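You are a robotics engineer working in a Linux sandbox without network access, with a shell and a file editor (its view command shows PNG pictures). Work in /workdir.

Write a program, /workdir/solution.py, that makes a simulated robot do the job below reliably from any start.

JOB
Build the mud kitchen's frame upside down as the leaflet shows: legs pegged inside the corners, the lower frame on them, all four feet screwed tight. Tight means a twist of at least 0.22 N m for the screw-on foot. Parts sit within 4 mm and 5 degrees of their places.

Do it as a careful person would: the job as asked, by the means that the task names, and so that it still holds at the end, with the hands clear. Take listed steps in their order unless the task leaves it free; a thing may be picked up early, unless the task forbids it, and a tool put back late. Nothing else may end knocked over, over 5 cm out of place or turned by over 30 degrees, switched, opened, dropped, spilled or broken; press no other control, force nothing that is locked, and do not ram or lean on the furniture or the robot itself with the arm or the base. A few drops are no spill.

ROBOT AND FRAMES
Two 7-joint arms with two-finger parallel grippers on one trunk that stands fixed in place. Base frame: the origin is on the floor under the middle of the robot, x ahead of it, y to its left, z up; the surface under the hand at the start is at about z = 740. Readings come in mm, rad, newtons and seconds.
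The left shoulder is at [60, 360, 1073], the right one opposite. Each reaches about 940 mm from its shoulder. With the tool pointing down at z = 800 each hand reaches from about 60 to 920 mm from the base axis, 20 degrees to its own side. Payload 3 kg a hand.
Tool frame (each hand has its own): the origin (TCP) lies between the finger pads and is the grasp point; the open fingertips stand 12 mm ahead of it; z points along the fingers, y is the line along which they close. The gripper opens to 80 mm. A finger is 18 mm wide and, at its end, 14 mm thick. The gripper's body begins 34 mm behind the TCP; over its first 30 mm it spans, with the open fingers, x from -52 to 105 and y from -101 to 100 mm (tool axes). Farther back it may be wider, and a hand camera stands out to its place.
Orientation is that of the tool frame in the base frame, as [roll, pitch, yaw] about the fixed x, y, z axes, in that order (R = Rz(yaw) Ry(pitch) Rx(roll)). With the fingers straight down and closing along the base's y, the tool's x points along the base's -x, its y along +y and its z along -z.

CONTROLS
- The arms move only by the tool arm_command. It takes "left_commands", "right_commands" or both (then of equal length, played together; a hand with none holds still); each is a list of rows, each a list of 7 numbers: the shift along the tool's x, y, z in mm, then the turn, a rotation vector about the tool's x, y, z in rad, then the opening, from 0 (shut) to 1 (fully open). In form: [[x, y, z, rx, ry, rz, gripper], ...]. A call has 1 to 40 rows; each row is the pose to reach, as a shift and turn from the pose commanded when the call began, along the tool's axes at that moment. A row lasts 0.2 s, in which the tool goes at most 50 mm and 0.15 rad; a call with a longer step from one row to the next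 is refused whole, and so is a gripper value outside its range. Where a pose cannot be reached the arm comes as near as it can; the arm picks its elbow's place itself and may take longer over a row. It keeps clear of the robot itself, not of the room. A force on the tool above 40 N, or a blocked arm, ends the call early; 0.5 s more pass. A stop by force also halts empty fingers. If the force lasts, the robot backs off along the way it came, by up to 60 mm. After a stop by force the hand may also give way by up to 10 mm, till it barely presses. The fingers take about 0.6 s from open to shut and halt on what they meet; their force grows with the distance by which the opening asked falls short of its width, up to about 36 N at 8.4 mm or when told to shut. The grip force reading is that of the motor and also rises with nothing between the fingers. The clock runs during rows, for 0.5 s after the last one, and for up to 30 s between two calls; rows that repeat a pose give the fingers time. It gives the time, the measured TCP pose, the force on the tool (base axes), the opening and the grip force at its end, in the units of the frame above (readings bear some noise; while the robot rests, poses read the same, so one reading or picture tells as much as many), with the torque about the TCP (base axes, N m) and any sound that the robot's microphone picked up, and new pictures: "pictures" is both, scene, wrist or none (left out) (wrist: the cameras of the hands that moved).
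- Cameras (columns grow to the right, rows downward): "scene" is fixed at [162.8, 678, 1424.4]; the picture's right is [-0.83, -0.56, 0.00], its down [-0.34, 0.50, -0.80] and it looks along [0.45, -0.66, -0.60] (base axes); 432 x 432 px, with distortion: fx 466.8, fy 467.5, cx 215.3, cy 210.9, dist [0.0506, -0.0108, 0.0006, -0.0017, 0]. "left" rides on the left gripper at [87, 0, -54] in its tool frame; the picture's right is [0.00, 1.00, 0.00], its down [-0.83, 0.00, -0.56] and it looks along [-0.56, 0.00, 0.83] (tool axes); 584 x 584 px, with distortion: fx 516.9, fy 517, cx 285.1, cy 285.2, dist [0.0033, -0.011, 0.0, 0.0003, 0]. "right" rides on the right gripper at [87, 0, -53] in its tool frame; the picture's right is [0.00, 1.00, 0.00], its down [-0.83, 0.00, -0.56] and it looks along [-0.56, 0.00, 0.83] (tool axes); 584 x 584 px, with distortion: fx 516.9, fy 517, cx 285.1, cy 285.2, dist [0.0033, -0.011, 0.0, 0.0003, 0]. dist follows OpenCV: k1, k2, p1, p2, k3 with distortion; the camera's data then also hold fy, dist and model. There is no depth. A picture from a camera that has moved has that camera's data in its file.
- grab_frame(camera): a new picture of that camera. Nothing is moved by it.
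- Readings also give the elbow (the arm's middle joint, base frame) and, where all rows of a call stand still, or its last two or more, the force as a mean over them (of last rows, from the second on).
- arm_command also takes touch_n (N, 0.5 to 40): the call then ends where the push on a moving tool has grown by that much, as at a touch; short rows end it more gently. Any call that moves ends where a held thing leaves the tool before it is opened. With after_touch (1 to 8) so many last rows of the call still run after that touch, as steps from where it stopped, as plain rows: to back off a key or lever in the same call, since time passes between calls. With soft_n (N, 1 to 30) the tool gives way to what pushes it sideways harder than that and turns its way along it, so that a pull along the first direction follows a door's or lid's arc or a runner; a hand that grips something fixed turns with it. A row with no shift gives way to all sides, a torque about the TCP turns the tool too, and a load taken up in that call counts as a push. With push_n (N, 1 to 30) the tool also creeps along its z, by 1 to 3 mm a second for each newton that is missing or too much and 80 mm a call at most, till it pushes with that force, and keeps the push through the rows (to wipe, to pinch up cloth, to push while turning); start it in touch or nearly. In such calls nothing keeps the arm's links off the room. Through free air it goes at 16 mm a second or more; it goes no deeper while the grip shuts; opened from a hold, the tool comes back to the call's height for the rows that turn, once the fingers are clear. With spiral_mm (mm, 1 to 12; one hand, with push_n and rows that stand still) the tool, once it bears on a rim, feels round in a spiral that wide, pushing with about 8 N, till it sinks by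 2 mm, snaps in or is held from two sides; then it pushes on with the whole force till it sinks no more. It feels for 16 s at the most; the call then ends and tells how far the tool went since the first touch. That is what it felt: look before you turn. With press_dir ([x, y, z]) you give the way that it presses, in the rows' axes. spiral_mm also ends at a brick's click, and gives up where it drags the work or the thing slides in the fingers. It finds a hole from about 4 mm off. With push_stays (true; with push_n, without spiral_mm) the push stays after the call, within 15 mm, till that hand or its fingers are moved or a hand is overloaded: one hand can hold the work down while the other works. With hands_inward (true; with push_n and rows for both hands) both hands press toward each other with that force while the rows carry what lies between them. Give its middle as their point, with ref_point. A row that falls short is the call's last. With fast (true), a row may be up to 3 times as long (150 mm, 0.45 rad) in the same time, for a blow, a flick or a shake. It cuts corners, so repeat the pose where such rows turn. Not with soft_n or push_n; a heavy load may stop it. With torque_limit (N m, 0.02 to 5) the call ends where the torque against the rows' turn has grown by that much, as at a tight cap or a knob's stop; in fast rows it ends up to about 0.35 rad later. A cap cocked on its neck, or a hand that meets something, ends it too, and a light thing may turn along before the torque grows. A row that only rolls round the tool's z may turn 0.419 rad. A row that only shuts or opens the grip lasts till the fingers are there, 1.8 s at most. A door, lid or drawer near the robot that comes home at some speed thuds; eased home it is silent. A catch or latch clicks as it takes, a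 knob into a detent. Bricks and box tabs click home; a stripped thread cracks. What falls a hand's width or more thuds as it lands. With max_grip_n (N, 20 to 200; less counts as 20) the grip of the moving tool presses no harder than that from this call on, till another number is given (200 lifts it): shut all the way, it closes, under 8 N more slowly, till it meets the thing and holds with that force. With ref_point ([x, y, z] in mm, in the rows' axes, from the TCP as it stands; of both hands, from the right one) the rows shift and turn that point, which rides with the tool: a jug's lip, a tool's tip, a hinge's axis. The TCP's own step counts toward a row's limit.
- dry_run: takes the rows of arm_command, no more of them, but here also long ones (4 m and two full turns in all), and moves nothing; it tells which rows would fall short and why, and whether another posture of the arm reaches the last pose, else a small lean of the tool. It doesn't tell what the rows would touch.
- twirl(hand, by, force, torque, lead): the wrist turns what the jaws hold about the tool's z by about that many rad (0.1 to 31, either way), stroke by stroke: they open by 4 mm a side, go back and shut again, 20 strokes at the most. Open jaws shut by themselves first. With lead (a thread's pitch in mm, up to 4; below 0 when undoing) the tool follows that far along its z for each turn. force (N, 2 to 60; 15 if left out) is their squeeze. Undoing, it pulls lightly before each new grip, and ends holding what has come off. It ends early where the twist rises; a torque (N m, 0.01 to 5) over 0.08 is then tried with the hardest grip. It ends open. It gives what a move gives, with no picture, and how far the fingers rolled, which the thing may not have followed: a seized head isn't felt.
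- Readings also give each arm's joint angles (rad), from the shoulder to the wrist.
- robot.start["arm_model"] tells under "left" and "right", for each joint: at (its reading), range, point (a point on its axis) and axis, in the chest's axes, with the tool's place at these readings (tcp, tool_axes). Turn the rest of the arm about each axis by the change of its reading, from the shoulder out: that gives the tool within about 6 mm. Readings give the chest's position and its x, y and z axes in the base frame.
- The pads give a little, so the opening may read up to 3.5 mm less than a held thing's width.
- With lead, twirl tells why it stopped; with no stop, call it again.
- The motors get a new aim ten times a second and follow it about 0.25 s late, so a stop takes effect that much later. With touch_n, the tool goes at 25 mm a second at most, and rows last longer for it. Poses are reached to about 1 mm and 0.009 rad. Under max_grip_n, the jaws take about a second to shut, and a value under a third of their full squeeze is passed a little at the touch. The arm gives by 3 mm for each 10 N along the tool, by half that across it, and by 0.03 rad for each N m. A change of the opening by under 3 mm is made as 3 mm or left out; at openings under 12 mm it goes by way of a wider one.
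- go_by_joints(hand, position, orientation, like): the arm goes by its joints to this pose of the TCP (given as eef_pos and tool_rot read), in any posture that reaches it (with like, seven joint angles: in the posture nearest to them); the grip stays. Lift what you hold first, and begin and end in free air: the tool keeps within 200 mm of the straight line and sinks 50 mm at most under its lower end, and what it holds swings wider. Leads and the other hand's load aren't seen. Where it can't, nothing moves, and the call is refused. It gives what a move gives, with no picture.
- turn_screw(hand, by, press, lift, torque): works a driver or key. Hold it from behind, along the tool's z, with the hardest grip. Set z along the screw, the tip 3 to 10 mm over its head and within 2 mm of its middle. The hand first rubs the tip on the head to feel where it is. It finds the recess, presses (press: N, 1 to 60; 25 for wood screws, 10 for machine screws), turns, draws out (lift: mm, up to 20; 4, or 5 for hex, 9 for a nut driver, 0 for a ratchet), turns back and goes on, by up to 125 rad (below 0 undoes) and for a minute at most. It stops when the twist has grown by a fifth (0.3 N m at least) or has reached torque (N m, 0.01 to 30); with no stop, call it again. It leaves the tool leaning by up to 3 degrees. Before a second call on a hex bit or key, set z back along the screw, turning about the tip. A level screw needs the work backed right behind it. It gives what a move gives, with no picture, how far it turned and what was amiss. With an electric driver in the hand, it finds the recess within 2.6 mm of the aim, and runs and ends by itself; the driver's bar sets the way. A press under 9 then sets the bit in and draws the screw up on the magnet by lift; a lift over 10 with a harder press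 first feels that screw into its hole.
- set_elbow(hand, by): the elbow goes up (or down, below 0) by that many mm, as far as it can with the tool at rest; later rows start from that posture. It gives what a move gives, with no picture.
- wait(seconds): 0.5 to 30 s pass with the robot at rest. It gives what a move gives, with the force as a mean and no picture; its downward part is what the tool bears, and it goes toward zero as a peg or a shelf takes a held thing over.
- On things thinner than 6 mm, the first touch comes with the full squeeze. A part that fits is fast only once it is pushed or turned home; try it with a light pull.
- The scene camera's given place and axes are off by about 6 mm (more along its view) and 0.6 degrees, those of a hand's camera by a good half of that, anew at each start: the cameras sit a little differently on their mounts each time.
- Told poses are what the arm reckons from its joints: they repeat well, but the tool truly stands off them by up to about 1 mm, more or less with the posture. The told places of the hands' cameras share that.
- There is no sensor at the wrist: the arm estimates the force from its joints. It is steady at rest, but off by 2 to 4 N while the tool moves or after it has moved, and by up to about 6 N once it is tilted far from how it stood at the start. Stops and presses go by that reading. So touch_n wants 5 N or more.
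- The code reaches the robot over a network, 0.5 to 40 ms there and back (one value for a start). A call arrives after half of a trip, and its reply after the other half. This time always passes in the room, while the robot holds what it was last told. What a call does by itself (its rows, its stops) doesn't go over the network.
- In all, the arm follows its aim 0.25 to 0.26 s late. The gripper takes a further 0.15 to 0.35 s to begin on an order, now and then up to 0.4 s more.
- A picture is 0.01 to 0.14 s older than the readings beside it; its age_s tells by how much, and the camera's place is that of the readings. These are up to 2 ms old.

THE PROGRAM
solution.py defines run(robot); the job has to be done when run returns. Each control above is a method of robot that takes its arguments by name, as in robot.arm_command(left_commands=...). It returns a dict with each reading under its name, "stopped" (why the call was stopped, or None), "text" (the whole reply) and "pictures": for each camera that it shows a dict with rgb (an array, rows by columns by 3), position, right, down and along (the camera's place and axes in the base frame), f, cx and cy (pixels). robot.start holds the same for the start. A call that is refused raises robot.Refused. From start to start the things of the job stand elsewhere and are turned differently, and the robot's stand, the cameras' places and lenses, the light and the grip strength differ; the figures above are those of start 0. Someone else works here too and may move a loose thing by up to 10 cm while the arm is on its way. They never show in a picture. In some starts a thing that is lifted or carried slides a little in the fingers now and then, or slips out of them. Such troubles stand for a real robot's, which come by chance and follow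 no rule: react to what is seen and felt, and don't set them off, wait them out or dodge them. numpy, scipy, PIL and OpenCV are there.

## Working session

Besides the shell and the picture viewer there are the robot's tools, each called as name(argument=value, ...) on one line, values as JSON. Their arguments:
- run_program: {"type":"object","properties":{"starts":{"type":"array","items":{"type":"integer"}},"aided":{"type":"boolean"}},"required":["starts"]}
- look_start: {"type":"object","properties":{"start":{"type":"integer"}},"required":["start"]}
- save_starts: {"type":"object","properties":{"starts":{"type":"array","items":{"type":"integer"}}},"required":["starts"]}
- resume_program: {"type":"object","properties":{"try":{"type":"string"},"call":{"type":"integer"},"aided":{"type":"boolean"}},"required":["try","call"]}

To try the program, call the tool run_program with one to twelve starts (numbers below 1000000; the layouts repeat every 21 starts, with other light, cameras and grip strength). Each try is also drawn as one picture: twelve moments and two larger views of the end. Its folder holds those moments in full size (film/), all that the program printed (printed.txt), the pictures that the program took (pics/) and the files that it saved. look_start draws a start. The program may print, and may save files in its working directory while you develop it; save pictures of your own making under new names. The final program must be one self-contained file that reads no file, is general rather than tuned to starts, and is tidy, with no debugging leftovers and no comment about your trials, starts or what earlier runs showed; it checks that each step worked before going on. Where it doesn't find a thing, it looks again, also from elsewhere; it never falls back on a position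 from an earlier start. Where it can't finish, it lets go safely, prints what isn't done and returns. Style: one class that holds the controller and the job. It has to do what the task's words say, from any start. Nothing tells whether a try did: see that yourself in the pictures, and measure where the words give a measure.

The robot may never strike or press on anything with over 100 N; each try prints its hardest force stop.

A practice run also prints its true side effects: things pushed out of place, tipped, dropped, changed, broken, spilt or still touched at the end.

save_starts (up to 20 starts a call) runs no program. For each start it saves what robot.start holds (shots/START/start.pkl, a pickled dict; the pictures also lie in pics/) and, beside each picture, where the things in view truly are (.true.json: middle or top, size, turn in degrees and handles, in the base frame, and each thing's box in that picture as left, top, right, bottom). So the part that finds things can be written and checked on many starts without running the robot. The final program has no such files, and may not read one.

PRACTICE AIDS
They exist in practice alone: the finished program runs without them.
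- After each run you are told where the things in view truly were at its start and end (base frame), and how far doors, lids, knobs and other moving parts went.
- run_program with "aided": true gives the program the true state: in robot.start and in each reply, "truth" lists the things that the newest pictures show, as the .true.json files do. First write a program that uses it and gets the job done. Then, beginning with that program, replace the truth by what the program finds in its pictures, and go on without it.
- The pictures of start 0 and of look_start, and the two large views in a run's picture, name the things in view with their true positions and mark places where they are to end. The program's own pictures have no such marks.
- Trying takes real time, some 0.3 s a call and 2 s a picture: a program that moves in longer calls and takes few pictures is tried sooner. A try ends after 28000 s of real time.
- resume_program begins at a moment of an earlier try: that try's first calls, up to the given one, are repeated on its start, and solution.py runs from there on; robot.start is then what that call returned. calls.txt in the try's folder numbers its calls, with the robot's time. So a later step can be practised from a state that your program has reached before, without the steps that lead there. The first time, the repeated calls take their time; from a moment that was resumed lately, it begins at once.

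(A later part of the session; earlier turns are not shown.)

```bash
cd /workdir && cat src/50_handle.py; sed -n 140,330p src/00_head.py
```

```text
    # ---------------------------------------------------------------- looking, taking and putting down

    @staticmethod
    def survey_pose(hand, x, y, yaw):
        side = 1 if hand == 'left' else -1
        return np.array([x, side * y, 1200.0]), aim(side * yaw * DEG)

    def go_home(self, hand):
        """Takes the hand aside, and its arm back to the usual posture if that has drifted."""
        p, R = self.survey_pose(hand, *SURVEY[-1])
        there = np.linalg.norm(self.tool(hand)[0] - p) < 30 or self.travel(hand, p, R)
        drift = np.abs(np.subtract(self.now[hand + '_joint angles'], HOME_JOINTS)).max()
        if there and drift > 0.6 and self.held[hand] is None:
            with contextlib.suppress(self.robot.Refused):
                self.take(self.robot.go_by_joints(hand=hand, position=self.now[hand + '_eef_pos'],
                                                  orientation=self.now[hand + '_tool_rot'], like=HOME_JOINTS))

    def go(self, hand, p, R):
        """Travels to the pose, with the other hand out of the way."""
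        self.go_home(self.other(hand))
        arrived = self.travel(hand, p, R)
        if self.held[hand]:
            self.check_grip(hand)
        if not arrived:
            raise Setback(f"the {hand} hand didn't get through")

    def survey(self):
        """Looks the whole table over with both hands, and from other places too if something isn't found."""
        self.unseen, views = UNSEEN, []
        for hand in sorted(HANDS, key=lambda hand: -abs(self.tool(hand)[0][1])) * 2:
            self.go_home(hand)
        for aside in (0, 60, -60):
            for hand in HANDS:
                self.opening[hand] = 80
                for x, y, yaw in SURVEY:
                    if self.travel(hand, *self.survey_pose(hand, x + aside, y - abs(aside), yaw + aside / 2)):
                        views.append(self.look(hand))
                self.go_home(hand)
            self.take_stock(views)
            if not self.missing():
                break
        self.unseen = NOTHING
        self.work_pose, self.sited = self.frame, len(self.open_seats('leg')) < COUNT['leg']

    def look_at(self, hand, target, distance, tilts, yaws=np.arange(24) * 15 * DEG):
        """A view with the target in its middle, from the handiest of the given tool turns."""
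        turns = np.array([aim(yaw, tilt * DEG) for tilt in tilts for yaw in yaws])
        places = target - turns @ (CAMERA_PLACE + distance * CAMERA_AXIS)
        posture = self.posture(hand, places, turns)
        cost = np.abs(posture.twist - self.posture(hand, *self.tool(hand)).twist) + np.arange(len(turns)) // len(yaws)
        self.go_home(self.other(hand))
        usable = np.flatnonzero((posture.slack > 8) & (self.room(hand, places, turns) > 12))
        for i in usable[np.argsort(cost[usable])][:4]:
            self.travel(hand, places[i], turns[i])
            p, R = self.tool(hand)
            if np.linalg.norm((target - p) @ R - CAMERA_PLACE - distance * CAMERA_AXIS) < 60:
                return self.look(hand)
        raise Setback(f"the {hand} hand didn't get a view")

    def hover(self, hand, p, R):
        """A view of a grasp, from over it."""
        self.go(hand, self.within_reach(hand, p + R @ (25, 0, -110), R), R)
        self.raise_elbow(hand)
        return self.look(hand)

    def recheck(self, part, view):
        """Measures a resting part anew, and makes sure that its neighbours are where they were."""
        before, confirmed = part.p, self.confirm(part, [view], self.parts)
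        if part.kind == 'foot' and abs(part.R[2, 2]) > 0.9:
            self.orient(part, [view])
        if not confirmed or np.linalg.norm(part.p - before) > 10:
            raise Setback(f"the {part.kind} isn't where it was")
        for other in self.loose():
            share, count = self.agreement(other, [view], self.parts)
            if count > 30 and share < 0.25:
                raise Setback(f"a {other.kind} isn't where it was")

    def hold(self, hand, part):
        p, R = self.tool(hand)
        part.in_hand = (part.p - p) @ R, R.T @ part.R
        self.held[hand] = part

    def tool_for(self, hand, p, R):
        """The tool's pose that puts what it holds at this pose."""
        offset, turned = self.held[hand].in_hand
        facing = R @ turned.T
        return p - facing @ offset, facing

    def carry(self, hand, poses, step, **options):
        """Takes what the hand holds through the poses. Returns why it stopped early, if it did."""
        stops = [self.tool(hand)] + [self.tool_for(hand, *pose) for pose in poses]
        pieces = [self.line(start, end, step) for start, end in zip(stops, stops[1:])]
        stopped = self.follow(hand, *(np.concatenate(x) for x in zip(*pieces)), **options)
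        self.check_grip(hand)
        return stopped

    def bring(self, hand, p, R):
        """Carries what the hand holds through free air to the pose, and returns the view from there."""
        self.go(hand, *self.tool_for(hand, p, R))
        return self.check_load(hand)

    @staticmethod
    def grip_width(part, R):
        """How wide the part is between the fingers of a tool that is turned so."""
        return GRASPS[part.kind].widths[np.abs(R[:, 1] @ part.R).argmax()]

    def gripping(self, hand):
        return self.held[hand] is not None and self.width(hand) > min(GRASPS[self.held[hand].kind].widths) / 2

    def spans(self, hand, part):
        """Whether the fingers stand as far apart as the part is wide."""
        return abs(self.width(hand) - self.grip_width(part, self.tool(hand)[1])) < 4

    def check_grip(self, hand):
        if not self.spans(hand, self.held[hand]):
            raise Setback(f"the {self.held[hand].kind} isn't between the fingers as it should be")

    def check_load(self, hand):
        """Measures how the part sits in the fingers, and returns the view."""
        def fitted(spread, slide=0.0):
            tried, axes = Record(kind=part.kind, p=part.p + slide * R[:, 0], R=part.R), np.kron(np.eye(2), R)
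            self.fit([tried], [view], [axes @ np.diag(np.square(spread)) @ axes.T], (8, 5, 3, 2),
                     [self.frame] * (part.kind in ('peg', 'leg')))
            return tried

        self.check_grip(hand)
        part, view, R = self.held[hand], self.look(hand), self.tool(hand)[1]
        firm, slid = fitted(IN_HAND[part.kind]), fitted(SLID)
        if 'rail' in part.kind and firm.quality < 0.45:
            clear = [tried for slide in RAIL_SLIDES if (tried := fitted(IN_HAND[part.kind], slide)).quality > 0.6]
            firm = max(clear, key=lambda tried: tried.quality, default=firm)
        far = np.linalg.norm(slid.p - firm.p) > 3.5 or np.linalg.norm(turn_of(firm.R.T @ slid.R)) > 4 * DEG
        best = slid if slid.quality > firm.quality + 0.1 and (far or firm.quality < 0.55) else firm
        if best.quality < LEAST_QUALITY[part.kind]:
            raise Setback(f'the {part.kind} sits badly in the fingers')
        vars(part).update(vars(best))
        self.hold(hand, part)
        return view

    def pick(self, part, way):
        """Looks at the part once more, takes it in this way and lifts it a little."""
        hand, table = way.hand, GRASPS[part.kind]
        self.attempt = part, hand, way.index
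        self.opening[hand] = table.opening
        self.recheck(part, self.hover(hand, *pose_in(part, way.p, way.R)))
        p, R = pose_in(part, way.p, way.R)
        self.go(hand, p - 40 * R[:, 2], R)
        self.move(hand, p - 20 * R[:, 2], R, step=20)
        if self.move(hand, p, R, step=10, touch_n=12):
            raise Setback(f'the fingers met something on the way to the {part.kind}')
        self.set_jaws(hand, 0, max_grip_n=200)
        self.hold(hand, part)
        part.origin = Record(p=part.p, R=part.R)
        self.check_grip(hand)
        self.shift(hand, FRAME_LIFT * Z, step=15)
        self.check_load(hand)

    def hand_over(self, way):
        """Passes what one hand holds to the other, which takes it in this way."""
        giver, taker = way.first.hand, way.hand
        part = self.held[giver]
        self.bring(giver, way.air.p, way.air.R)
        p, R = pose_in(part, way.p, way.R)
        self.opening[taker] = GRASPS[part.kind].opening
        if not self.travel(taker, p - 60 * R[:, 2], R):
            raise Setback(f"the {taker} hand didn't get through")
        self.move(taker, p - 30 * R[:, 2], R, step=15)
        if not self.move(taker, p, R, step=5, touch_n=10):
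            self.set_jaws(taker, 0, max_grip_n=200)
        if not self.spans(taker, part):
            self.draw_off(taker, GRASPS[part.kind].opening, 70)
            raise Setback(f"the {part.kind} doesn't pass from hand to hand")
        self.held[giver] = None
        self.hold(taker, part)
        self.draw_off(giver, self.width(giver) + 8, 70)

    def draw_off(self, hand, opening, back):
        """Opens the fingers and draws them away along their own axis."""
        self.set_jaws(hand, opening)
        self.held[hand] = None
        self.shift(hand, -back * self.tool(hand)[1][:, 2], step=25)

    def let_go(self, hand, back=55):
        self.draw_off(hand, GRASPS[self.held[hand].kind].opening, back)

    def put_down(self, hand, spot):
        """Lowers the held part from just over the spot till it rests there, and checks that it does."""
        part = self.held[hand]
        self.move(hand, *self.tool_for(hand, spot.p - Z, spot.R), step=4, touch_n=10)
        grasp = self.tool(hand)
        self.let_go(hand)
        rest = getattr(spot, 'settled', spot)
        part.p, part.R = rest.p, rest.R
        self.recheck(part, self.hover(hand, *grasp))

    def free_hands(self):
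        """Puts what the hands still hold back where it was taken, and raises them clear of the work."""
        for hand, part in self.held.items():
            if self.gripping(hand):
                if part.kind == 'peg' and self.clearance(part, [self.frame]) < 3:
                    self.shift(hand, -(PEG_SHAFT + 5) * unit(part.R[:, 0] * (1, 1, 0)), step=8)
                self.shift(hand, 35 * Z, step=8)
            if self.gripping(hand):
                if self.travel(hand, *self.tool_for(hand, part.origin.p + 30 * Z, part.origin.R)):
                    self.put_down(hand, part.origin)
                elif self.gripping(hand):
                    self.shift(hand, (TABLE - self.tool(hand)[0][2]) * Z, step=5, touch_n=8)
                    self.let_go(hand)
            if self.held[hand]:
                self.parts.remove(part)
                self.held[hand] = None
            p, R = self.tool(hand)
            if p[2] < TABLE + 260:
                self.set_jaws(hand, min(self.width(hand) + 12, 80))
                self.shift(hand, -40 * R[:, 2], step=20)
                twist = np.clip(self.posture(hand, p, R).twist, *(self.twist_range(hand) + (0.5, -0.5)))
                self.travel(hand, *self.upright(hand, np.r_[p[:2], TABLE + 300], twist))

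    def drag(self, part, press, spot):
        """Presses the shut fingers on the part, slides it to the spot, and checks that it has come along."""
        hand = press.hand
        self.attempt = part, hand, press.index
        self.opening[hand] = 0
        self.recheck(part, self.hover(hand, *pose_in(part, press.p, press.R)))
        p, R = pose_in(part, press.p, press.R)
        self.go(hand, p - 30 * R[:, 2], R)
        self.move(hand, p - 8 * R[:, 2], R, step=12)
        self.move(hand, p + 6 * R[:, 2], R, step=3, touch_n=6)
        self.shift(hand, (spot.p - part.p) * (1, 1, 0), step=6, push_n=10)
        self.draw_off(hand, 0, 50)
        part.p = spot.p
        self.recheck(part, self.hover(hand, *pose_in(part, press.p, press.R)))

    def relocate(self, plan):
        """Takes a part or the frame to the planned spot."""
        if not plan.way:
            self.drag(plan.part, plan.press, plan.spot)
            return
        part, hand, spot = plan.part, plan.way.hand, plan.spot
        frame_way = list(zip(*self.frame_way(spot)))[1:]
        self.pick(part, plan.way.first or plan.way)
        if plan.way.first:
            self.hand_over(plan.way)
            part.origin = spot
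        if part is self.frame:
            self.carry(hand, frame_way, 42)
            self.check_load(hand)
        else:
            self.bring(hand, spot.p + 30 * Z, spot.R)
        self.put_down(hand, spot)
        if part is self.frame:
            self.work_pose = self.frame

def shape(solids, holes=(), step=5.0):
    """The solids with sample points on their outer edges and on the rims of their holes."""
    samples = []
    for solid in solids:
        count = len(solid.corners) // 2
        for i in range(count):
            j = (i + 1) % count
            edges = [(i, j, i, count), (count + i, count + j, i, count + 1)]
            if not solid.smooth:
                edges.append((j, count + j, i, j))
            for a, b, first, second in edges:
                a, b = solid.corners[a], solid.corners[b]
                pieces = max(2, round(np.linalg.norm(b - a) / step))
                for t in (np.arange(pieces) + 0.5) / pieces:
                    samples.append([a + t * (b - a), unit(b - a), solid.normals[first], solid.normals[second]])
    samples = np.array(samples)
    points, _, first, second = samples.transpose(1, 0, 2)
    covered = [depth_in(solids, points + 0.4 * first * a + 0.4 * second * b) > 0 for a, b in ((1, -1), (-1, 1))]
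    samples = list(samples[~np.any(covered, 0)])
    for centre, normal, radius in holes:
        across = np.roll(normal, 1)
        for angle in np.arange(12) * np.pi / 6:
            spoke = turn(normal * angle) @ across
            samples.append([centre + radius * spoke, np.cross(normal, spoke), normal, normal])
    corners = np.vstack([s.corners for s in solids])
    return Record(solids=solids, holes=holes, samples=np.array(samples), blocks=blocks_of(solids),
                  corners=corners, bounds=box(*zip(corners.min(0), corners.max(0))))


def part_shapes():
    signs = list(itertools.product((1, -1), repeat=2))
    walls = (FRAME_FLOOR, FRAME_TOP)
    frame = [box((-180, 180), (-120, 120), (0, FRAME_FLOOR)), box((-8, 8), (-104, 104), walls)]
    for s in (1, -1):
        frame += [box((-180, 180), (104 * s, 120 * s), walls), box((164 * s, 180 * s), (-104, 104), walls)]
    for s, t in signs:
        frame += [box((119 * s, 164 * s), (59 * t, 73 * t), walls), box((119 * s, 133 * s), (73 * t, 104 * t), walls)]
    peg_holes = [(np.array([180 * s, SOCKET_Y * t, FRAME_FLOOR + LEG_HOLE]), X * s, 4.8) for s, t in signs]
    shapes = {
        'frame': shape(frame, peg_holes, step=8.0),
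        'leg': shape([box((-15, 15), (-15, 15), (0, LEG_WOOD)), rod(4, LEG_WOOD, LEG_TIP)],
                     [(np.array([15 * s, 0, LEG_HOLE]), X * s, 4.8) for s in (1, -1)], step=4.0),
        'peg': shape([rod(10.62, -PEG_HEAD, 0, axis=0, sides=8), rod(4, 0, PEG_SHAFT - 4, axis=0),
                      rod(2, PEG_SHAFT - 0.5, PEG_SHAFT, axis=0)], step=2.5),
        'foot': shape([rod(16.9, 0, 17, sides=24), rod(15, 17, FOOT_HEIGHT, sides=24)]),
    }
    for kind, tongue in (('long rail', (-9, 0)), ('short rail', (0, 9))):
        half = RAIL_HALF[kind]
        solids = [box((31 - half, half - 31), (-15, 15), (-9, 9))]
        solids += [box((s * (half - 31), s * half), (-15, 15), tongue) for s in (1, -1)]
        holes = [(np.array([s * (half - 15), 0, z]), Z * t, 4.8) for s in (1, -1) for z, t in zip(tongue, (-1, 1))]
        shapes[kind] = shape(solids, holes, step=4.0)
    shapes['leaflet'] = shape([prism([(1, -95), (261, 55), (260, 57), (0, -93)], -210, 210, axis=1),
                               box((-93, 95), (-210, 210), (0, 1))], step=12.0)
    board = blocks_of([box((-5, 30), (-215, 215), (5, 310))])
    shapes['leaflet'].blocks = blocks_at(board, -95 * X, turn(Y * 30 * DEG))
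    return shapes


@functools.lru_cache(256)
def hand_solids(opening):
    """The two fingers and then the rest of the hand, in the tool frame."""
    half = opening / 2
    solids = [box((-9.5, 9.5), (s * half, s * (half + 15)), (-10, 12)) for s in (1, -1)]
    solids += [box((-11, 11), (s * half, s * (half + 27)), (-34, -10)) for s in (1, -1)]
    return solids + [box((-24, 24), (-101, 101), (-100, -34)), box((-53, -24), (-21, 21), (-85, -41)),
                     box((24, 100), (-17, 17), (-100, -47)), box((100, 113), (-17, 17), (-85, -53)),
                     box((-48, 48), (-92, 92), (-140, -100)), box((-50, 50), (-50, 50), (-300, -140))]


def grasp_group(points, yaws, tilts, rest=np.eye(3)):
    """Grasps from above, at these points, of a part that lies turned by rest: place, turn and tilt of each."""
    return [(point @ rest, rest.T @ aim(yaw * DEG, tilt * DEG), tilt)
            for point, yaw, tilt in itertools.product(np.array(points, float), yaws, tilts)]


def grasp_set(kind, widths, opening, fitting, fetching):
    """Tool poses in the part's frame: first those with which it can be fitted, then those that only fetch it.

    Widths are the part's along its own axes. Grasps in which the hand would meet the part are left out.
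    """
    points, turns, tilts = map(np.array, zip(*fitting, *fetching))
    fits = np.arange(len(points)) < len(fitting)
    kept = fits | (gaps(blocks_at(hand_blocks(opening)[4:], points, turns), SHAPES[kind].blocks) > 3)
    aside = np.abs(points[:, 0] if 'rail' in kind else points[:, 2] - points[0, 2])
    cost = 0.06 * aside + 12 * DEG * np.abs(tilts - tilts[0]) * fits
    return Record(widths=widths, opening=opening, p=points[kept], R=turns[kept], fits=fits[kept], cost=cost[kept])


def part_grasps():
    quarters, halves, all_round, slight = range(0, 360, 90), (0, 180), range(0, 360, 15), range(-45, 46, 15)
    grasps = {
        'frame': grasp_set('frame', (16, 16, 16), 50, grasp_group([(0, 0, 52)], (90, 270), [0]),
                           grasp_group([(0, 0, 54)], (90, 270), (-15, 15))),
        'leg': grasp_set('leg', (29.7, 29.7, 29.7), 50,
                         grasp_group([(0, 0, 168)], quarters, [0])
                         + grasp_group([(0, 0, 165)], quarters, (-30, -15, 15, 30)),
                         grasp_group([(0, 0, z) for z in (160, 135, 100, 60)], quarters, range(-150, 151, 15))),
        'peg': grasp_set('peg', (21, 21, 21), 42, grasp_group([(-15, 0, 4.5)], [0], (20, 14)),
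                         grasp_group([(-14, 0, 4.5)], halves, slight)),
        'foot': grasp_set('foot', (32.5, 32.5, 20), 50, grasp_group([(0, 0, 15.5)], all_round, [0]),
                          grasp_group([(0, 0, 15)], all_round, slight)
                          + grasp_group([(0, 0, -5)], all_round, [0], FLIPPED)
                          + grasp_group([(0, 0, 9)], all_round, (-90, -75, -60, 60, 75, 90))),
    }
    for kind, half in RAIL_HALF.items():
        inner, points = half - 15 - RAIL_GRIP, [(x, 0, 6) for x in np.linspace(42 - half, half - 42, 7)]
        grasps[kind] = grasp_set(kind, (29.6, 29.6, 17.7), 42,
                                 grasp_group([(-inner, 0, 6)], [0], [0]) + grasp_group([(inner, 0, 6)], [180], [0]),
                                 [grasp for rest in (UPRIGHT, FLIPPED, ON_SIDE, ON_SIDE.T)
                                  for grasp in grasp_group(points, halves, slight, rest)])
    return grasps


def frame_seats():
    """Where each part belongs, in the frame's axes, and by which turns it looks the same there."""
    seats = []
    for s in (1, -1):
        seats += [('long rail', (0, SOCKET_Y * s, RAIL_LEVEL), 0, 2),
                  ('short rail', (SOCKET_X * s, 0, RAIL_LEVEL), 90, 2)]
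        for y in (SOCKET_Y, -SOCKET_Y):
            seats += [('leg', (SOCKET_X * s, y, FRAME_FLOOR), 0, 2), ('foot', (SOCKET_X * s, y, RAIL_LEVEL + 9), 0, 4),
                      ('peg', (180 * s, y, FRAME_FLOOR + LEG_HOLE), 90 + 90 * s, 1)]
    return [Record(kind=kind, p=np.array(p, float), R=turn(Z * yaw * DEG), part=None, done=False, tries=0,
                   alike=turn(Z * np.arange(count)[:, None] * 2 * np.pi / count)) for kind, p, yaw, count in seats]


class Setback(Exception):
    """A step didn't work; the text tells how."""


@functools.lru_cache(256)
def hand_blocks(opening):
    return blocks_of(hand_solids(opening))


UPRIGHT, FLIPPED, ON_SIDE, ON_FACE = turn(np.array([(0, 0, 0), (180, 0, 0), (90, 0, 0), (0, 90, 0)]) * DEG)
SHAPES = part_shapes()
GRASPS = part_grasps()
BUILT = np.concatenate([blocks_of([SHAPES['frame'].bounds])]
                       + [blocks_at(SHAPES[seat.kind].blocks, seat.p, seat.R) for seat in frame_seats()])
UNKNOWN, GREEN, WOOD, RED, BLACK, PALE = range(6)
LOOKS = {'frame': [(box((-180, 180), (-120, 120), (0, FRAME_TOP)), WOOD)],
         'long rail': [(box((-163, 163), (-15, 15), (-9, 9)), WOOD)],
         'leg': [(SHAPES['leg'].solids[0], WOOD)],
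         'short rail': [(box((-103, 103), (-15, 15), (-9, 9)), WOOD)],
         'peg': [(SHAPES['peg'].solids[0], RED), (rod(5, 0, PEG_SHAFT, axis=0), WOOD)],
         'foot': [(rod(17, 0, FOOT_HEIGHT), BLACK)],
         'leaflet': [(box((-95, 95), (-210, 210), (0, 20)), None)]}
FROM_ABOVE, FROM_SIDE = np.cos([53 * DEG, 80 * DEG])
CELL, TOUCHING = 3.0, 9.0
WORKSPACE = (300, 1260), (-860, 860)
ORDER = ('leg', 'peg', 'long rail', 'short rail', 'foot')
COUNT = {'frame': 1, 'long rail': 2, 'leg': 4, 'short rail': 2, 'peg': 4, 'foot': 4}
RESTS = {'frame': [UPRIGHT], 'long rail': [UPRIGHT, FLIPPED, ON_SIDE], 'leg': [UPRIGHT, ON_SIDE],
         'short rail': [UPRIGHT, FLIPPED, ON_SIDE], 'peg': [UPRIGHT, turn(Y * 8 * DEG)], 'foot': [UPRIGHT, ON_SIDE]}
LYING = {'leg': [ON_FACE], 'long rail': RESTS['long rail'], 'short rail': RESTS['short rail']}
PERCHES = FRAME_FLOOR, 18.0, FRAME_TOP, RAIL_LEVEL + 9
ON_TABLE, ANYHOW = [5, 5, 0.1, 0.001, 0.001, 0.1], [6, 6, 6, 0.15, 0.15, 0.15]
WRIST_BLOCKS = blocks_of([box((-50, 90), (-54, 54), (-54, 54))])
FOREARM_BLOCKS = blocks_of([box((-130, 50), (30, 134), (-52, 52)), box((-270, -130), (-30, 115), (-56, 56)),
                            box((-440, -220), (-85, 85), (-60, 130))])

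SURVEY = [(550, -50, 30), (350, 50, 30), (650, 50, 60), (550, 350, 60), (550, 450, -90), (650, 450, -60),
          (650, 650, -30), (400, 600, -30)]
HOME_JOINTS = [0.0, -0.5, -0.5, 2.2, -0.25, 1.4, -0.9]
SIDESTEPS = [turn(Z * to * DEG) @ X * length for length in (55, 120) for to in range(0, 360, 45)]
MEETING_PLACE = np.array([560, 0, 1120.0])
MEETING_TURNS = np.array([aim(toward * DEG, tilt * DEG) @ turn(Z * roll * DEG) for toward in range(0, 360, 30)
                          for tilt in (30, 45, 60, 75, 90) for roll in range(0, 360, 30)])
PRESS_TURNS = np.array([aim(yaw * DEG, tilt * DEG) for tilt in (0, 15, -15, 30, 42) for yaw in range(0, 360, 20)])
UNSEEN = blocks_of([box((380, 1200), (-800, 800), (TABLE, TABLE + 225))])
CAMERA_PLACE, CAMERA_AXIS = np.array([86.6, 0, -53.5]), np.array([-0.562, 0, 0.827])
IN_HAND = {'frame': [1, 2, 0.5, 0.005, 0.01, 0.01], 'leg': [2, 2, 1, 0.02, 0.02, 0.02],
           'peg': [0.01, 2, 0.01, 0.0001, 0.0001, 0.0001], 'foot': [2, 2, 0.05, 0.0005, 0.0005, 0.0001],
           'long rail': [1, 2, 0.3, 0.005, 0.02, 0.03], 'short rail': [1, 2, 0.3, 0.005, 0.02, 0.03]}
SLID = [4, 2, 4, 0.02, 0.1, 0.02]
RAIL_SLIDES = -5, -2.5, 2.5, 5
PROBES = 2.2 * np.array([(0, 0, 0), (1, 0, 0), (-1, 0, 0), (0, 1, 0), (0, -1, 0), (1, 1, 0), (-1, -1, 0), (1, -1, 0),
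                         (-1, 1, 0), (0, 2, 0), (0, -2, 0)])
PEG_PROBES = (0, 0), (2.5, 0), (-2.5, 0), (1.5, 2.5), (1.5, -2.5), (5, 0)
LEAST_QUALITY = {'frame': 0.5, 'leg': 0.5, 'peg': 0.3, 'long rail': 0.25, 'short rail': 0.25, 'foot': 0.5}
STROKE, FOOT_TWIST = 5.3, 0.3
MOST_STEPS, MOST_SETBACKS, MOST_STALLS, MOST_TRIES = 120, 16, 5, 3
```

```bash
cd /workdir && cat src/10_motion.py; cat k4.sh; ls; ls tmp | head -100
```

```text
class Builder:
    """The controller and the job."""

    def __init__(self, robot):
        self.robot = robot
        self.now = robot.start
        self.arms = robot.start['arm_model']
        self.shoulder = {hand: np.add(self.arms[hand]['point'][0], robot.start['chest position']) for hand in HANDS}
        self.opening = {hand: self.width(hand) for hand in HANDS}
        self.mount = {hand: np.zeros(6) for hand in HANDS}
        self.bias = {hand: np.zeros(3) for hand in HANDS}
        self.held = {hand: None for hand in HANDS}
        self.table_tint = {}
        self.parts = []
        self.table_top = self.table_area = None
        self.frame = None
        self.seats = frame_seats()
        self.work_pose, self.sited = None, False
        self.failures = []
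        self.unseen = UNSEEN
        self.attempt = None

    # ---------------------------------------------------------------- readings and plain moves

    def tool(self, hand):
        return (self.now[hand + '_eef_pos'] + self.bias[hand],
                Rotation.from_euler('xyz', self.now[hand + '_tool_rot']).as_matrix())

    def width(self, hand):
        return float(self.now[hand + '_grip_width'])

    def force(self, hand):
        return np.array(self.now[hand + '_contact_force'])

    def take(self, reply):
        """Keeps a reply's readings, and lets what the hands hold ride along."""
        self.now = reply
        for hand, part in self.held.items():
            if part is not None:
                p, R = self.tool(hand)
                part.p, part.R = p + R @ part.in_hand[0], R @ part.in_hand[1]
        return reply['stopped']

    def rows(self, hand, places, turns):
        p, R = self.tool(hand)
        opening = np.full(len(places), np.clip(self.opening[hand] / 80, 0, 1))
        return np.c_[(places - p) @ R, turn_of(R.T @ turns), opening].tolist()

    def follow(self, hand, places, turns, **options):
        """Runs through the poses, one a row. Returns why the arm stopped early, if it did."""
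        while len(places):
            swing = np.linalg.norm(turn_of(self.tool(hand)[1].T @ turns[:40]), axis=1)
            count = int(np.argmax(np.r_[swing, np.inf] > 2.9))
            rows = self.rows(hand, places[:count], turns[:count])
            stopped = self.take(self.robot.arm_command(**{hand + '_commands': rows}, **options))
            if stopped:
                return stopped
            places, turns = places[count:], turns[count:]
        return None

    @staticmethod
    def line(start, end, step=42.0, spin=0.0):
        """Poses from start to end, at most step apart; spin is the part of the turn that is about the vertical."""
        (p0, R0), (p1, R1) = start, end
        rest = turn_of(R0.T @ turn(-Z * spin) @ R1)
        count = int(max(np.linalg.norm(p1 - p0) / step, (np.linalg.norm(rest) + abs(spin)) / 0.135)) + 1
        t = np.arange(1, count + 1)[:, None] / count
        return p0 + t * (p1 - p0), turn(t * spin * Z) @ R0 @ turn(t * rest)

    def move(self, hand, p, R=None, step=42.0, **options):
        here = self.tool(hand)
        return self.follow(hand, *self.line(here, (p, here[1] if R is None else R), step), **options)

    def shift(self, hand, by, step=42.0, **options):
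        return self.move(hand, self.tool(hand)[0] + by, step=step, **options)

    def set_jaws(self, hand, opening, **options):
        self.opening[hand] = opening
        return self.shift(hand, np.zeros(3), **options)

    def roll(self, hand, angle, lead=0.0):
        """Turns the tool about its own axis, and advances it by lead for each full turn."""
        count = int(abs(angle) / 0.41) + 1
        rows = [[0, 0, lead * part / (2 * np.pi), 0, 0, part, self.opening[hand] / 80]
                for part in (angle * (i + 1) / count for i in range(count))]
        return self.take(self.robot.arm_command(**{hand + '_commands': rows}))

    def wind_back(self, hand):
        """Rolls the wrist to where it has most of its turn before it."""
        self.roll(hand, self.twist_range(hand)[0] + 0.15 - SENSE[hand] * self.now[hand + '_joint angles'][6])

    # ---------------------------------------------------------------- reach and room

    def posture(self, hand, p, R):
        """The elbow-up posture at one pose or many. Its slack, in mm, is below zero where the arm can't do it."""
        shoulder = self.shoulder[hand]
        z = R[..., 2]
        flange = p - HAND_LENGTH * z
        forearm = (flange - shoulder) * (1, 1, 0)
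        for _ in range(8):
            out = unit(forearm - z * (forearm * z).sum(-1, keepdims=True))
            wrist = flange - WRIST_OFFSET * out
            span = np.linalg.norm(wrist - shoulder, axis=-1, keepdims=True)
            ahead = (wrist - shoulder) / span
            above = unit(Z - ahead * ahead[..., 2:])
            length = span.clip(200, UPPER_ARM + FOREARM)
            lift = np.arccos(np.clip((UPPER_ARM ** 2 + length ** 2 - FOREARM ** 2) / (2 * UPPER_ARM * length), -1, 1))
            elbow = shoulder + UPPER_ARM * (ahead * np.cos(lift) + above * np.sin(lift))
            dip = np.arcsin(UPPER_ARM * np.sin(lift) / FOREARM) - FOREARM_BEND
            forearm = ahead * np.cos(dip) - above * np.sin(dip)
        bend = np.arccos(np.clip((forearm * z).sum(-1), -1, 1))
        low, high = self.twist_range(hand)
        twist = np.arctan2((out * R[..., 1]).sum(-1), -(out * R[..., 0]).sum(-1))
        twist = wrap(twist - (low + high) / 2) + (low + high) / 2
        span = span[..., 0]
        slack = np.min([SPANS[1] - span, span - SPANS[0], 300 * (bend - 0.25),
                        300 * (twist - low - 0.12), 300 * (high - 0.12 - twist),
                        300 * ((unit(out * (1, 1, 0)) * ahead).sum(-1) - 0.2)], 0)
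        return Record(slack=slack, span=span, twist=twist, elbow=elbow, forearm=forearm, wrist=wrist, out=out,
                      azimuth=np.arctan2(out[..., 1], out[..., 0]))

    def raise_elbow(self, hand):
        """Brings the arm back to the elbow-up posture, if the elbow has drifted aside."""
        for _ in range(3):
            if np.linalg.norm(self.posture(hand, *self.tool(hand)).elbow - self.now[hand + '_elbow']) > 40:
                self.take(self.robot.set_elbow(hand=hand, by=200))

    def within_reach(self, hand, p, R):
        """The place, shifted level toward or away from the shoulder as far as the arm's length asks."""
        span = self.posture(hand, p, R).span
        excess = span - np.clip(span, SPANS[0] + 5, SPANS[1] - 10)
        return p + unit((self.shoulder[hand] - p) * (1, 1, 0)) * 1.1 * excess

    def arm_blocks(self, hand, places, turns, opening):
        """The blocks that hand, wrist and forearm fill at these poses."""
        posture = self.posture(hand, places, turns)
        inward = np.cross(posture.out, turns[..., 2]) * SENSE[hand]
        blocks = [blocks_at(hand_blocks(round(opening)), places, turns)]
        for shape_blocks, along in ((WRIST_BLOCKS, posture.out), (FOREARM_BLOCKS, posture.forearm)):
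            axes = np.stack([along, inward, np.cross(along, inward)], -1)
            blocks.append(blocks_at(shape_blocks, posture.wrist, axes))
        return np.concatenate(blocks, 1)

    def obstacles(self, without=(), parts=None):
        blocks = [blocks_at(SHAPES[part.kind].blocks, part.p, part.R)
                  for part in (self.parts if parts is None else parts) if part not in without]
        return np.concatenate(blocks + [NOTHING])

    def room(self, hand, places, turns):
        """How clear the arm and its load stay of all else at each of these poses."""
        other = self.other(hand)
        fixed = self.obstacles(without=[self.held[hand]])
        p, R = self.tool(other)
        fixed = np.concatenate([fixed, self.unseen, self.arm_blocks(other, p[None], R[None], self.width(other))[0]])
        moving = self.arm_blocks(hand, places, turns, max(self.width(hand), self.opening[hand]))
        part = self.held[hand]
        if part is not None:
            load = blocks_at(SHAPES[part.kind].blocks, places + turns @ part.in_hand[0], turns @ part.in_hand[1])
            moving = np.concatenate([moving, load], 1)
        return np.minimum(gaps(moving, fixed), self.headroom(moving))

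    @staticmethod
    def headroom(blocks):
        """How far each set of blocks stays above the table."""
        return (blocks[..., 3, 2] - (np.abs(blocks[..., :3, 2]) * blocks[..., 4, :]).sum(-1)).min(-1) - TABLE

    @staticmethod
    def other(hand):
        return HANDS[1 - HANDS.index(hand)]

    def twist_range(self, hand):
        return np.sort(np.multiply(self.arms[hand]['range'][6], SENSE[hand]))

    def upright(self, hand, p, twist):
        """The tool pointing down, as near to the place as the arm reaches, with the wrist rolled so."""
        p = self.within_reach(hand, p, DOWN)
        return p, turn(Z * (self.posture(hand, p, DOWN).twist - twist)) @ DOWN

    def detours(self, hand, start, goal):
        """Lists of poses that lead from start to goal, the low and direct ones first."""
        yield [start, goal]
        ends, low = (start, goal), max(start[0][2], goal[0][2])
        twists = np.clip([self.posture(hand, *end).twist for end in ends], *(self.twist_range(hand) + (0.5, -0.5)))
        for by_hub, height in itertools.product((False, True), np.r_[low, low + 8, low + 30:1220:30]):
            hub = [self.upright(hand, np.array([500, -250 * SENSE[hand], height]), twist) for twist in twists] * by_hub
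            first, last = ((self.within_reach(hand, np.r_[p[:2], height], R), R) for p, R in ends)
            yield [start, first, *hub, last, goal]
            if max(R[2, 2] for _, R in ends) > -0.99:
                rise, fall = ((np.r_[p[:2], min(height, p[2] + 30)], R) for p, R in ends)
                first, last = (self.upright(hand, np.r_[p[:2], height], twist) for (p, _), twist in zip(ends, twists))
                yield [start, rise, first, *hub, last, fall, goal]

    def sidesteps(self, hand, start, goal):
        """Detours that first step aside from the start, or come to the goal from aside."""
        for by, end in itertools.product(SIDESTEPS, (start, goal)):
            p, R = self.within_reach(hand, end[0] + by, end[1]), end[1]
            if self.posture(hand, p, R).slack > 0 and self.room(hand, p[None], R[None])[0] > 15:
                if end is start:
                    yield from ([start, *stops] for stops in self.detours(hand, (p, R), goal))
                else:
                    yield from ([*stops, goal] for stops in self.detours(hand, start, (p, R)))

    def route(self, hand, goal, choices):
        """The poses of a clear way from here to the goal, or None. Only near its ends may it be tight."""
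        def poses(stops, step):
            pieces = [self.line(a, b, step, self.spin(hand, a, b)) for a, b in zip(stops, stops[1:])]
            return [np.concatenate(x) for x in zip(*pieces)]

        start, narrow = self.tool(hand), None
        ends = np.array([start[0], goal[0]]), np.array([start[1], goal[1]])
        near_ends = np.minimum(self.room(hand, *ends) - 1, 6)
        slack = min(0, self.posture(hand, *ends).slack.min()) - 4
        for stops in choices(hand, start, goal):
            places, turns = poses(stops, 12.0)
            if self.posture(hand, places, turns).slack.min() > slack:
                needed = np.min([room + 0.25 * np.linalg.norm((places - p)[:, :2], axis=1)
                                 + 25 * np.linalg.norm(turn_of(R.T @ turns), axis=1)
                                 for room, p, R in zip(near_ends, *ends)], 0)
                room = self.room(hand, places, turns)
                if np.all(room > np.minimum(needed, 22)):
                    return poses(stops, 42.0)
                if narrow is None and np.all(room > np.minimum(needed, 9)):
                    narrow = poses(stops, 25.0)
        return narrow

    def spin(self, hand, start, end):
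        """The turn about the vertical from start to end, the way round that the wrist allows."""
        a, b = self.posture(hand, *start), self.posture(hand, *end)
        expected = b.azimuth - a.azimuth - (b.twist - a.twist)
        *_, sine, cosine = Rotation.from_matrix(end[1] @ start[1].T).as_quat()
        return expected + wrap(2 * np.arctan2(sine, cosine) - expected)

    def travel(self, hand, p, R):
        """Goes through free air to the pose. Tells whether it got there."""
        way = self.route(hand, (p, R), self.detours) or self.route(hand, (p, R), self.sidesteps)
        if way is None or self.follow(hand, *way):
            return False
        here, facing = self.tool(hand)
        return np.linalg.norm(here - p) < 10 and np.linalg.norm(turn_of(facing.T @ R)) < 0.06

    def look(self, hand):
        """Takes a picture, and brings the hand's readings into line with the camera's told place."""
        view = self.make_view(hand, self.robot.grab_frame(camera=hand)['pictures'][hand])
        p, R = self.tool(hand)
        self.bias[hand] += 0.25 * (view.told_p - p - R @ CAMERA_PLACE)
        return view

export OMP_NUM_THREADS=1 OPENBLAS_NUM_THREADS=1; out=$1; shift
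echo "$@" | tr ' ' '\n' | xargs -P2 -n1 python3 /workdir/kin4.py $MODE > /workdir/tmp/$out 2>&1
__pycache__
bak
base.py
dev.py
devtail.py
ends.py
ex1.py
ex10.py
ex11.py
ex12.py
ex13.py
ex2.py
ex3.py
ex4.py
ex5.py
ex6.py
ex7.py
ex8.py
ex9.py
exlib.py
k3.sh
k4.sh
kin.py
kin.sh
kin2.py
kin3.py
kin4.py
lastpics.py
layouts.py
mk.sh
mkf.sh
mkr.py
mont.py
mont2.py
pick.py
pics
pk.py
r110.py
r110b.py
railq.py
railq2.py
railq3.py
railq4.py
runs
s0.py
sab.py
shots
show.py
solution.py
src
start0
stats.py
sub.py
sv.py
tmp
a.png
a1.py
a2.py
a3.py
a4.py
a5.py
all.py
b.png
c1.py
c2.py
c3.py
crop.py
d0
d20.py
d21.py
d22.py
d23.py
d24.py
dbg1.py
dbg_route.py
e1.py
e2.py
e3.py
exphead.py
f1.py
fail125.pkl
fail147.pkl
fail160.pkl
fail217.pkl
fail36.pkl
fail49.pkl
fail88.pkl
found0.pkl
found1.pkl
found10.pkl
found11.pkl
found12.pkl
found13.pkl
found14.pkl
found15.pkl
found16.pkl
found17.pkl
found18.pkl
found19.pkl
found2.pkl
found3.pkl
found4.pkl
found5.pkl
found6.pkl
found7.pkl
found8.pkl
found9.pkl
frozen
g1.py
k.py
k2.py
kin1.pkl
kin14.pkl
kin6.pkl
kin8.pkl
kin9.pkl
lay.py
layouts.pkl
m0.pkl
m_left0.png
m_left1.png
m_right0.png
m_right1.png
m_scene0.png
m_scene1.png
maps.py
mont.py
o1
o1.old
o1.txt
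o2
o2.old
o2.txt
p1.png
p1.py
p2.png
p2.py
p3.py
p4.py
p5.py
p6.py
p7.py
p8.py
q1.py
q2.py
q3.py
q4.py
r1
r2
r3
railpics.pkl
s110.pkl
show.py
sn
st.py
```

```bash
cd /workdir && for d in runs/04[5-9]_* runs/05*; do if [ -s $d/printed.txt ] && grep -q "between the fingers\|sits badly" $d/printed.txt; then echo "$d: $(grep 'between the fingers\|sits badly\|^done\|^not done' $d/printed.txt | cut -c1-60 | tr '\n' '|')"; fi; done; ls -d runs/04[5-9]_* runs/05* | wc -l
```

```text
runs/048_start20: setback: the leg isn't between the fingers as it should be|not done: 1 of 4 for 'leg', 4 of 4 for 'peg', 2 of 2 for 'lo|
runs/048_start86: setback: the frame isn't between the fingers as it should be|done|
runs/048_start87: setback: the leg isn't between the fingers as it should be|setback: the leg isn't between the fingers as it should be|done|
runs/048_start92: setback: the peg isn't between the fingers as it should be|done|
runs/048_start94: setback: the foot isn't between the fingers as it should be|done|
runs/048_start95: setback: the leg isn't between the fingers as it should be|setback: the leg isn't between the fingers as it should be|done|
runs/048_start96: setback: the leg isn't between the fingers as it should be|setback: the peg isn't between the fingers as it should be|setback: the long rail isn't between the fingers as it shoul|done|
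runs/050_start20: setback: the leg isn't between the fingers as it should be|setback: the leg isn't between the fingers as it should be|setback: the short rail isn't between the fingers as it shou|done|
runs/051_start101: setback: the foot isn't between the fingers as it should be|setback: the long rail sits badly in the fingers|done|
runs/051_start104: setback: the leg isn't between the fingers as it should be|setback: the long rail sits badly in the fingers|done|
runs/051_start105: setback: the leg isn't between the fingers as it should be|not done: 1 of 4 for 'leg', 4 of 4 for 'peg', 2 of 2 for 'lo|
runs/051_start108: setback: the leg isn't between the fingers as it should be|setback: the foot isn't between the fingers as it should be|setback: the short rail sits badly in the fingers|setback: the short rail sits badly in the fingers|setback: the short rail sits badly in the fingers|done|
runs/051_start98: setback: the peg isn't between the fingers as it should be|done|
runs/051_start99: setback: the long rail sits badly in the fingers|done|
runs/052_start110: setback: the leg isn't between the fingers as it should be|not done: 1 of 4 for 'leg', 4 of 4 for 'peg', 2 of 2 for 'lo|
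runs/052_start112: setback: the long rail isn't between the fingers as it shoul|done|
runs/052_start118: setback: the leg isn't between the fingers as it should be|done|
42
```

```bash
cd /workdir && cat r110.py; echo ------; cat r110b.py; echo ------; cat kin4.py; echo -----; cat kin.py | head -120; nproc
```

```text
import sys
src=open('/workdir/railq.py').read().split("if __name__")[0].replace('/workdir/bak/final_051.py','/workdir/solution.py')
exec(src)
np.set_printoptions(precision=2,suppress=True,linewidth=160)
def pics(d): return sorted((f for f in glob.glob(d+'/pics/*.png') if '/000_' not in f),key=lambda f:int(f.split('/')[-1].split('_')[0]))
def num(f): return int(f.split('/')[-1].split('_')[0])
d='runs/052_start110'; fs=pics(d); j=builder()
j.take_stock([view_of(j,f) for f in fs[:16]])
j.take_stock([view_of(j,f) for f in fs if 129<=num(f)<=162])
for p in j.parts: print(p.kind,p.p,p.R[:,2],round(heading(p.R[:,0])/DEG))
print(j.shoulder)
pickle.dump(([vars(p) for p in j.parts],vars(j.table_top),j.table_area),open('tmp/s110.pkl','wb'))
------
import sys,time
src=open('/workdir/railq.py').read().split("if __name__")[0].replace('/workdir/bak/final_051.py','/workdir/solution.py')
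exec(src)
np.set_printoptions(precision=2,suppress=True,linewidth=160)
j=builder(); parts,top,j.table_area=pickle.load(open('tmp/s110.pkl','rb')); j.parts=[Record(**p) for p in parts]; j.table_top=Record(**top)
j.frame=j.of_kind('frame')[0]; j.work_pose=j.frame; j.unseen=NOTHING
part=[p for p in j.loose('leg') if j.astray(p)][0]
if __name__=='__main__':
    fixed=j.obstacles([part]); body=LOOKS['leg'][0][0].corners
    corners,sizes=pose_in(part,body,UPRIGHT)[0],np.ptp(body,axis=0)
    reach=part.R[:,sizes.argmax()]*(1,1,0)*max(sizes.max()/2-20,0)
    points=np.r_[corners.mean(0)[:2],corners[:,2].max()]+np.outer((0,.5,-.5,1,-1),reach)
    print('clear of leaflet',j.clearance(part,j.of_kind('leaflet')),'frame',j.clearance(part,[j.frame]))
    for tilt in (15,30,42,50,58):
        T=np.array([aim(y*DEG,tilt*DEG) for y in range(0,360,20)])
        turns=np.tile(T,(len(points),1,1)); places=np.repeat(points,len(T),0)-12*turns[:,:,2]+9*np.abs(turns[:,2,:1])*Z
        for h in HANDS:
            print(tilt,h,'slack',j.posture(h,places,turns).slack.reshape(5,-1).max(1),'ease',j.ease(h,places,turns,0,fixed).reshape(5,-1).max(1))
    for dx in range(-40,-160,-15):
        row=[]
        for dy in range(-240,241,40):
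            spot=Record(kind='leg',p=part.p+(dx,dy,0),R=part.R)
            c=j.clearance(spot,[p for p in j.parts if p is not part])
            row.append('  x' if c<4 else '%3d'%sum(w.ease>8 for w in j.grasps(spot,fixed,False)))
        print(dx,' '.join(row))
------
# planner-only: legs dropped along their way. snap: makes the cases; else runs them
import sys,os,copy
A=sys.argv[1:]; sys.argv=['x']
exec(open('/workdir/kin3.py').read())
class Kin4(Kin):
    snaps=None
    def drag(s,part,press,spot):
        s.log+=f' drag{press.hand[0].upper()}{part.kind[:3]}(%.0f,%.0f>%.0f,%.0f)'%(*part.p[:2]/10,*spot.p[:2]/10)
        s.grip_width=lambda *a:0
        try: super().drag(part,press,spot)
        finally: del s.grip_width
    def hand_over(s,way): s.log+=' pass'; super().hand_over(way)
    def bring(s,hand,p,R):
        part=s.held[hand]
        if s.snaps is not None and part.kind=='leg' and s.height(part)>25 and np.linalg.norm((part.p-p)[:2])>20:
            d={k:v for k,v in vars(s).items() if k not in('snaps','robot')}; d['now']={k:v for k,v in s.now.items() if k!='pictures'}
            s.snaps.append((copy.deepcopy(d),hand,p))
        return super().bring(hand,p,R)
def dropped(d,hand,goal,r):
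    j=offline(0); vars(j).update(copy.deepcopy(d)); j.__class__=Kin4; leg=j.held[hand]; j.held[hand]=None; j.log=''
    for h in HANDS:
        p,R=j.survey_pose(h,*SURVEY[-1]); j.now[h+'_eef_pos']=p; j.now[h+'_tool_rot']=Rotation.from_matrix(R).as_euler('xyz'); j.now[h+'_grip_width']=j.opening[h]=80
    j.work_pose,j.sited=j.frame,len(j.open_seats('leg'))<4
    start=leg.p.copy(); others=[p for p in j.parts if p is not leg]
    for _ in range(200):
        at=start+(goal-start)*r.random()**1.5; yaw=r.uniform(-np.pi,np.pi)
        leg.R=turn(Z*yaw)@ON_FACE@turn(Z*np.pi/2*r.integers(2)); leg.p=np.r_[at[:2]+r.normal(0,12,2)+leg.R[:2,2]*r.uniform(-10,30),TABLE+15]
        if j.clearance(leg,others)>0.5 and depth_in([j.table_top],pose_in(leg,np.array([[0,0,40.],[0,0,130]]),leg.R)[0]).min()>0: return j,leg
    return None,None
def recover(j,leg):
    t0=time.time(); mid=pose_in(leg,85*Z,leg.R)[0]; far=min(np.linalg.norm((mid-j.shoulder[h])[:2]) for h in HANDS)
    head=f'mid({mid[0]:.0f},{mid[1]:.0f}) far{far:.0f} open{len(j.open_seats("leg"))}'
    for k in range(30):
        try:
            j.attempt=None; j.next_step()
        except Setback as e:
            j.log+=f' !!! {e} '+'>'.join(f.name for f in traceback.extract_tb(e.__traceback__)[2:]); break
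        if not j.astray(leg): break
    else: j.log+=' !!! endless'
    return head+j.log+f' cpu{time.time()-t0:.0f}'
if A and A[0]=='snap':
    for a in A[1:]:
        j=made_up(int(a)); j.__class__=Kin4; j.snaps=[]; j.rowsn=j.looks=0; j.doing=''
        try:
            while j.open_seats('leg'): j.attempt=None; j.next_step()
        except Setback: pass
        pdump(j.snaps,f'/workdir/tmp/frozen/snap{a}.pkl')
elif A:
    for a in A:
        seed,*only=a.split(':'); snaps=pload(f'/workdir/tmp/frozen/snap{seed}.pkl')
        for i,snap in enumerate(snaps):
            if only and str(i)!=only[0]: continue
            j,leg=dropped(*snap,np.random.default_rng([int(seed),i]))
            if j: print(f'{seed}:{i}',recover(j,leg),flush=True)
-----
# planner-only dry simulation: moves succeed, pictures are skipped
exec(open('/workdir/dev.py').read()); exec(load_src())
import re,traceback
class Kin(Builder):
    log=''
    def follow(s,hand,places,turns,**o):
        s.rowsn+=len(places); sl=s.posture(hand,places,turns).slack.min()
        if sl<-3: s.log+=f' [slack {sl:.0f} {s.doing} {places[s.posture(hand,places,turns).slack.argmin()].round()} {s.posture(hand,places[-1],turns[-1]).twist:.1f} '+[x.name for x in traceback.extract_stack() if x.name in('push_peg','bring','hover','look_at','fit_peg','pick','put_down')][-1]+']'
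        n=dict(s.now); n[hand+'_eef_pos']=places[-1]; n[hand+'_tool_rot']=Rotation.from_matrix(turns[-1]).as_euler('xyz'); n['stopped']=None
        n[hand+'_grip_width']=s.opening[hand] or (s.grip_width(s.attempt[0],turns[-1]) if s.attempt else 0); s.take(n)
        if o.get('touch_n') in (5,6) and s.doing=='foot': return 'touch'
    def go(s,hand,p,R):
        s.goal=(hand,p,R); super().go(hand,p,R)
    def rehearse(s,g):
        c=super().rehearse(g); s.log+=f'{c},'; return c
    def look(s,h): s.looks+=1
    def go_home(s,h):
        s.now=dict(s.now); s.now[h+'_joint angles']=HOME_JOINTS; super().go_home(h)
    def recheck(s,*a): pass
    def raise_elbow(s,*a): pass
    def see_frame(s,*a): pass
    def fit(s,parts,*a,**k):
        for p in parts: p.quality=1
    def roll(s,*a,**k): pass
    def stud_tip(s,v,e): return e
    def tighten(s,hand,seat): s.shift(hand,50*Z)
    def force(s,hand):
        s.k=-getattr(s,'k',-1); return Z*10*s.k
    def grip_foot(s,*a): pass
    def wind_back(s,*a): pass
    def pick(s,part,way):
        s.doing=part.kind; s.log+=f' {way.hand[0].upper()}{part.kind[:3]}'; s.src=part.p; tilt=np.degrees(np.arccos(np.clip(-(part.R@way.R)[2,2],-1,1)))
        if tilt>1 and part.kind!='peg': s.log+='/%.0f'%tilt
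        super().pick(part,way)
    def put_down(s,h,spot): s.log+='(%.0f,%.0f>%.0f,%.0f)'%(*s.src[:2]/10,*spot.p[:2]/10); super().put_down(h,spot)
for st in map(int,sys.argv[1:] if __name__=="__main__" else []):
    j=found(st); j.__class__=Kin; j.frame=j.of_kind('frame')[0]; t0=time.time(); j.rowsn=j.looks=0; j.doing=''
    try:
        for h in sorted(HANDS,key=lambda h:-abs(j.tool(h)[0][1]))*2: j.go_home(h)
        j.work_pose=j.frame
        for k in range(70):
            if not j.next_step(): break
    except Setback as e:
        j.log+=f' !!! {e} '+'>'.join(f.name for f in traceback.extract_tb(e.__traceback__)[2:])
        j.robot=None; j.now={k:v for k,v in j.now.items() if k!='pictures'}; pdump(vars(j),f'/workdir/tmp/kin{st}.pkl')
    j.log=re.sub(r'( [LR](peg|lon|sho)){8}',' ..',j.log)
    print(st,j.log,f'| {j.rowsn*.2:.0f}s {j.looks}pics cpu{time.time()-t0:.0f}',flush=True)
2
```

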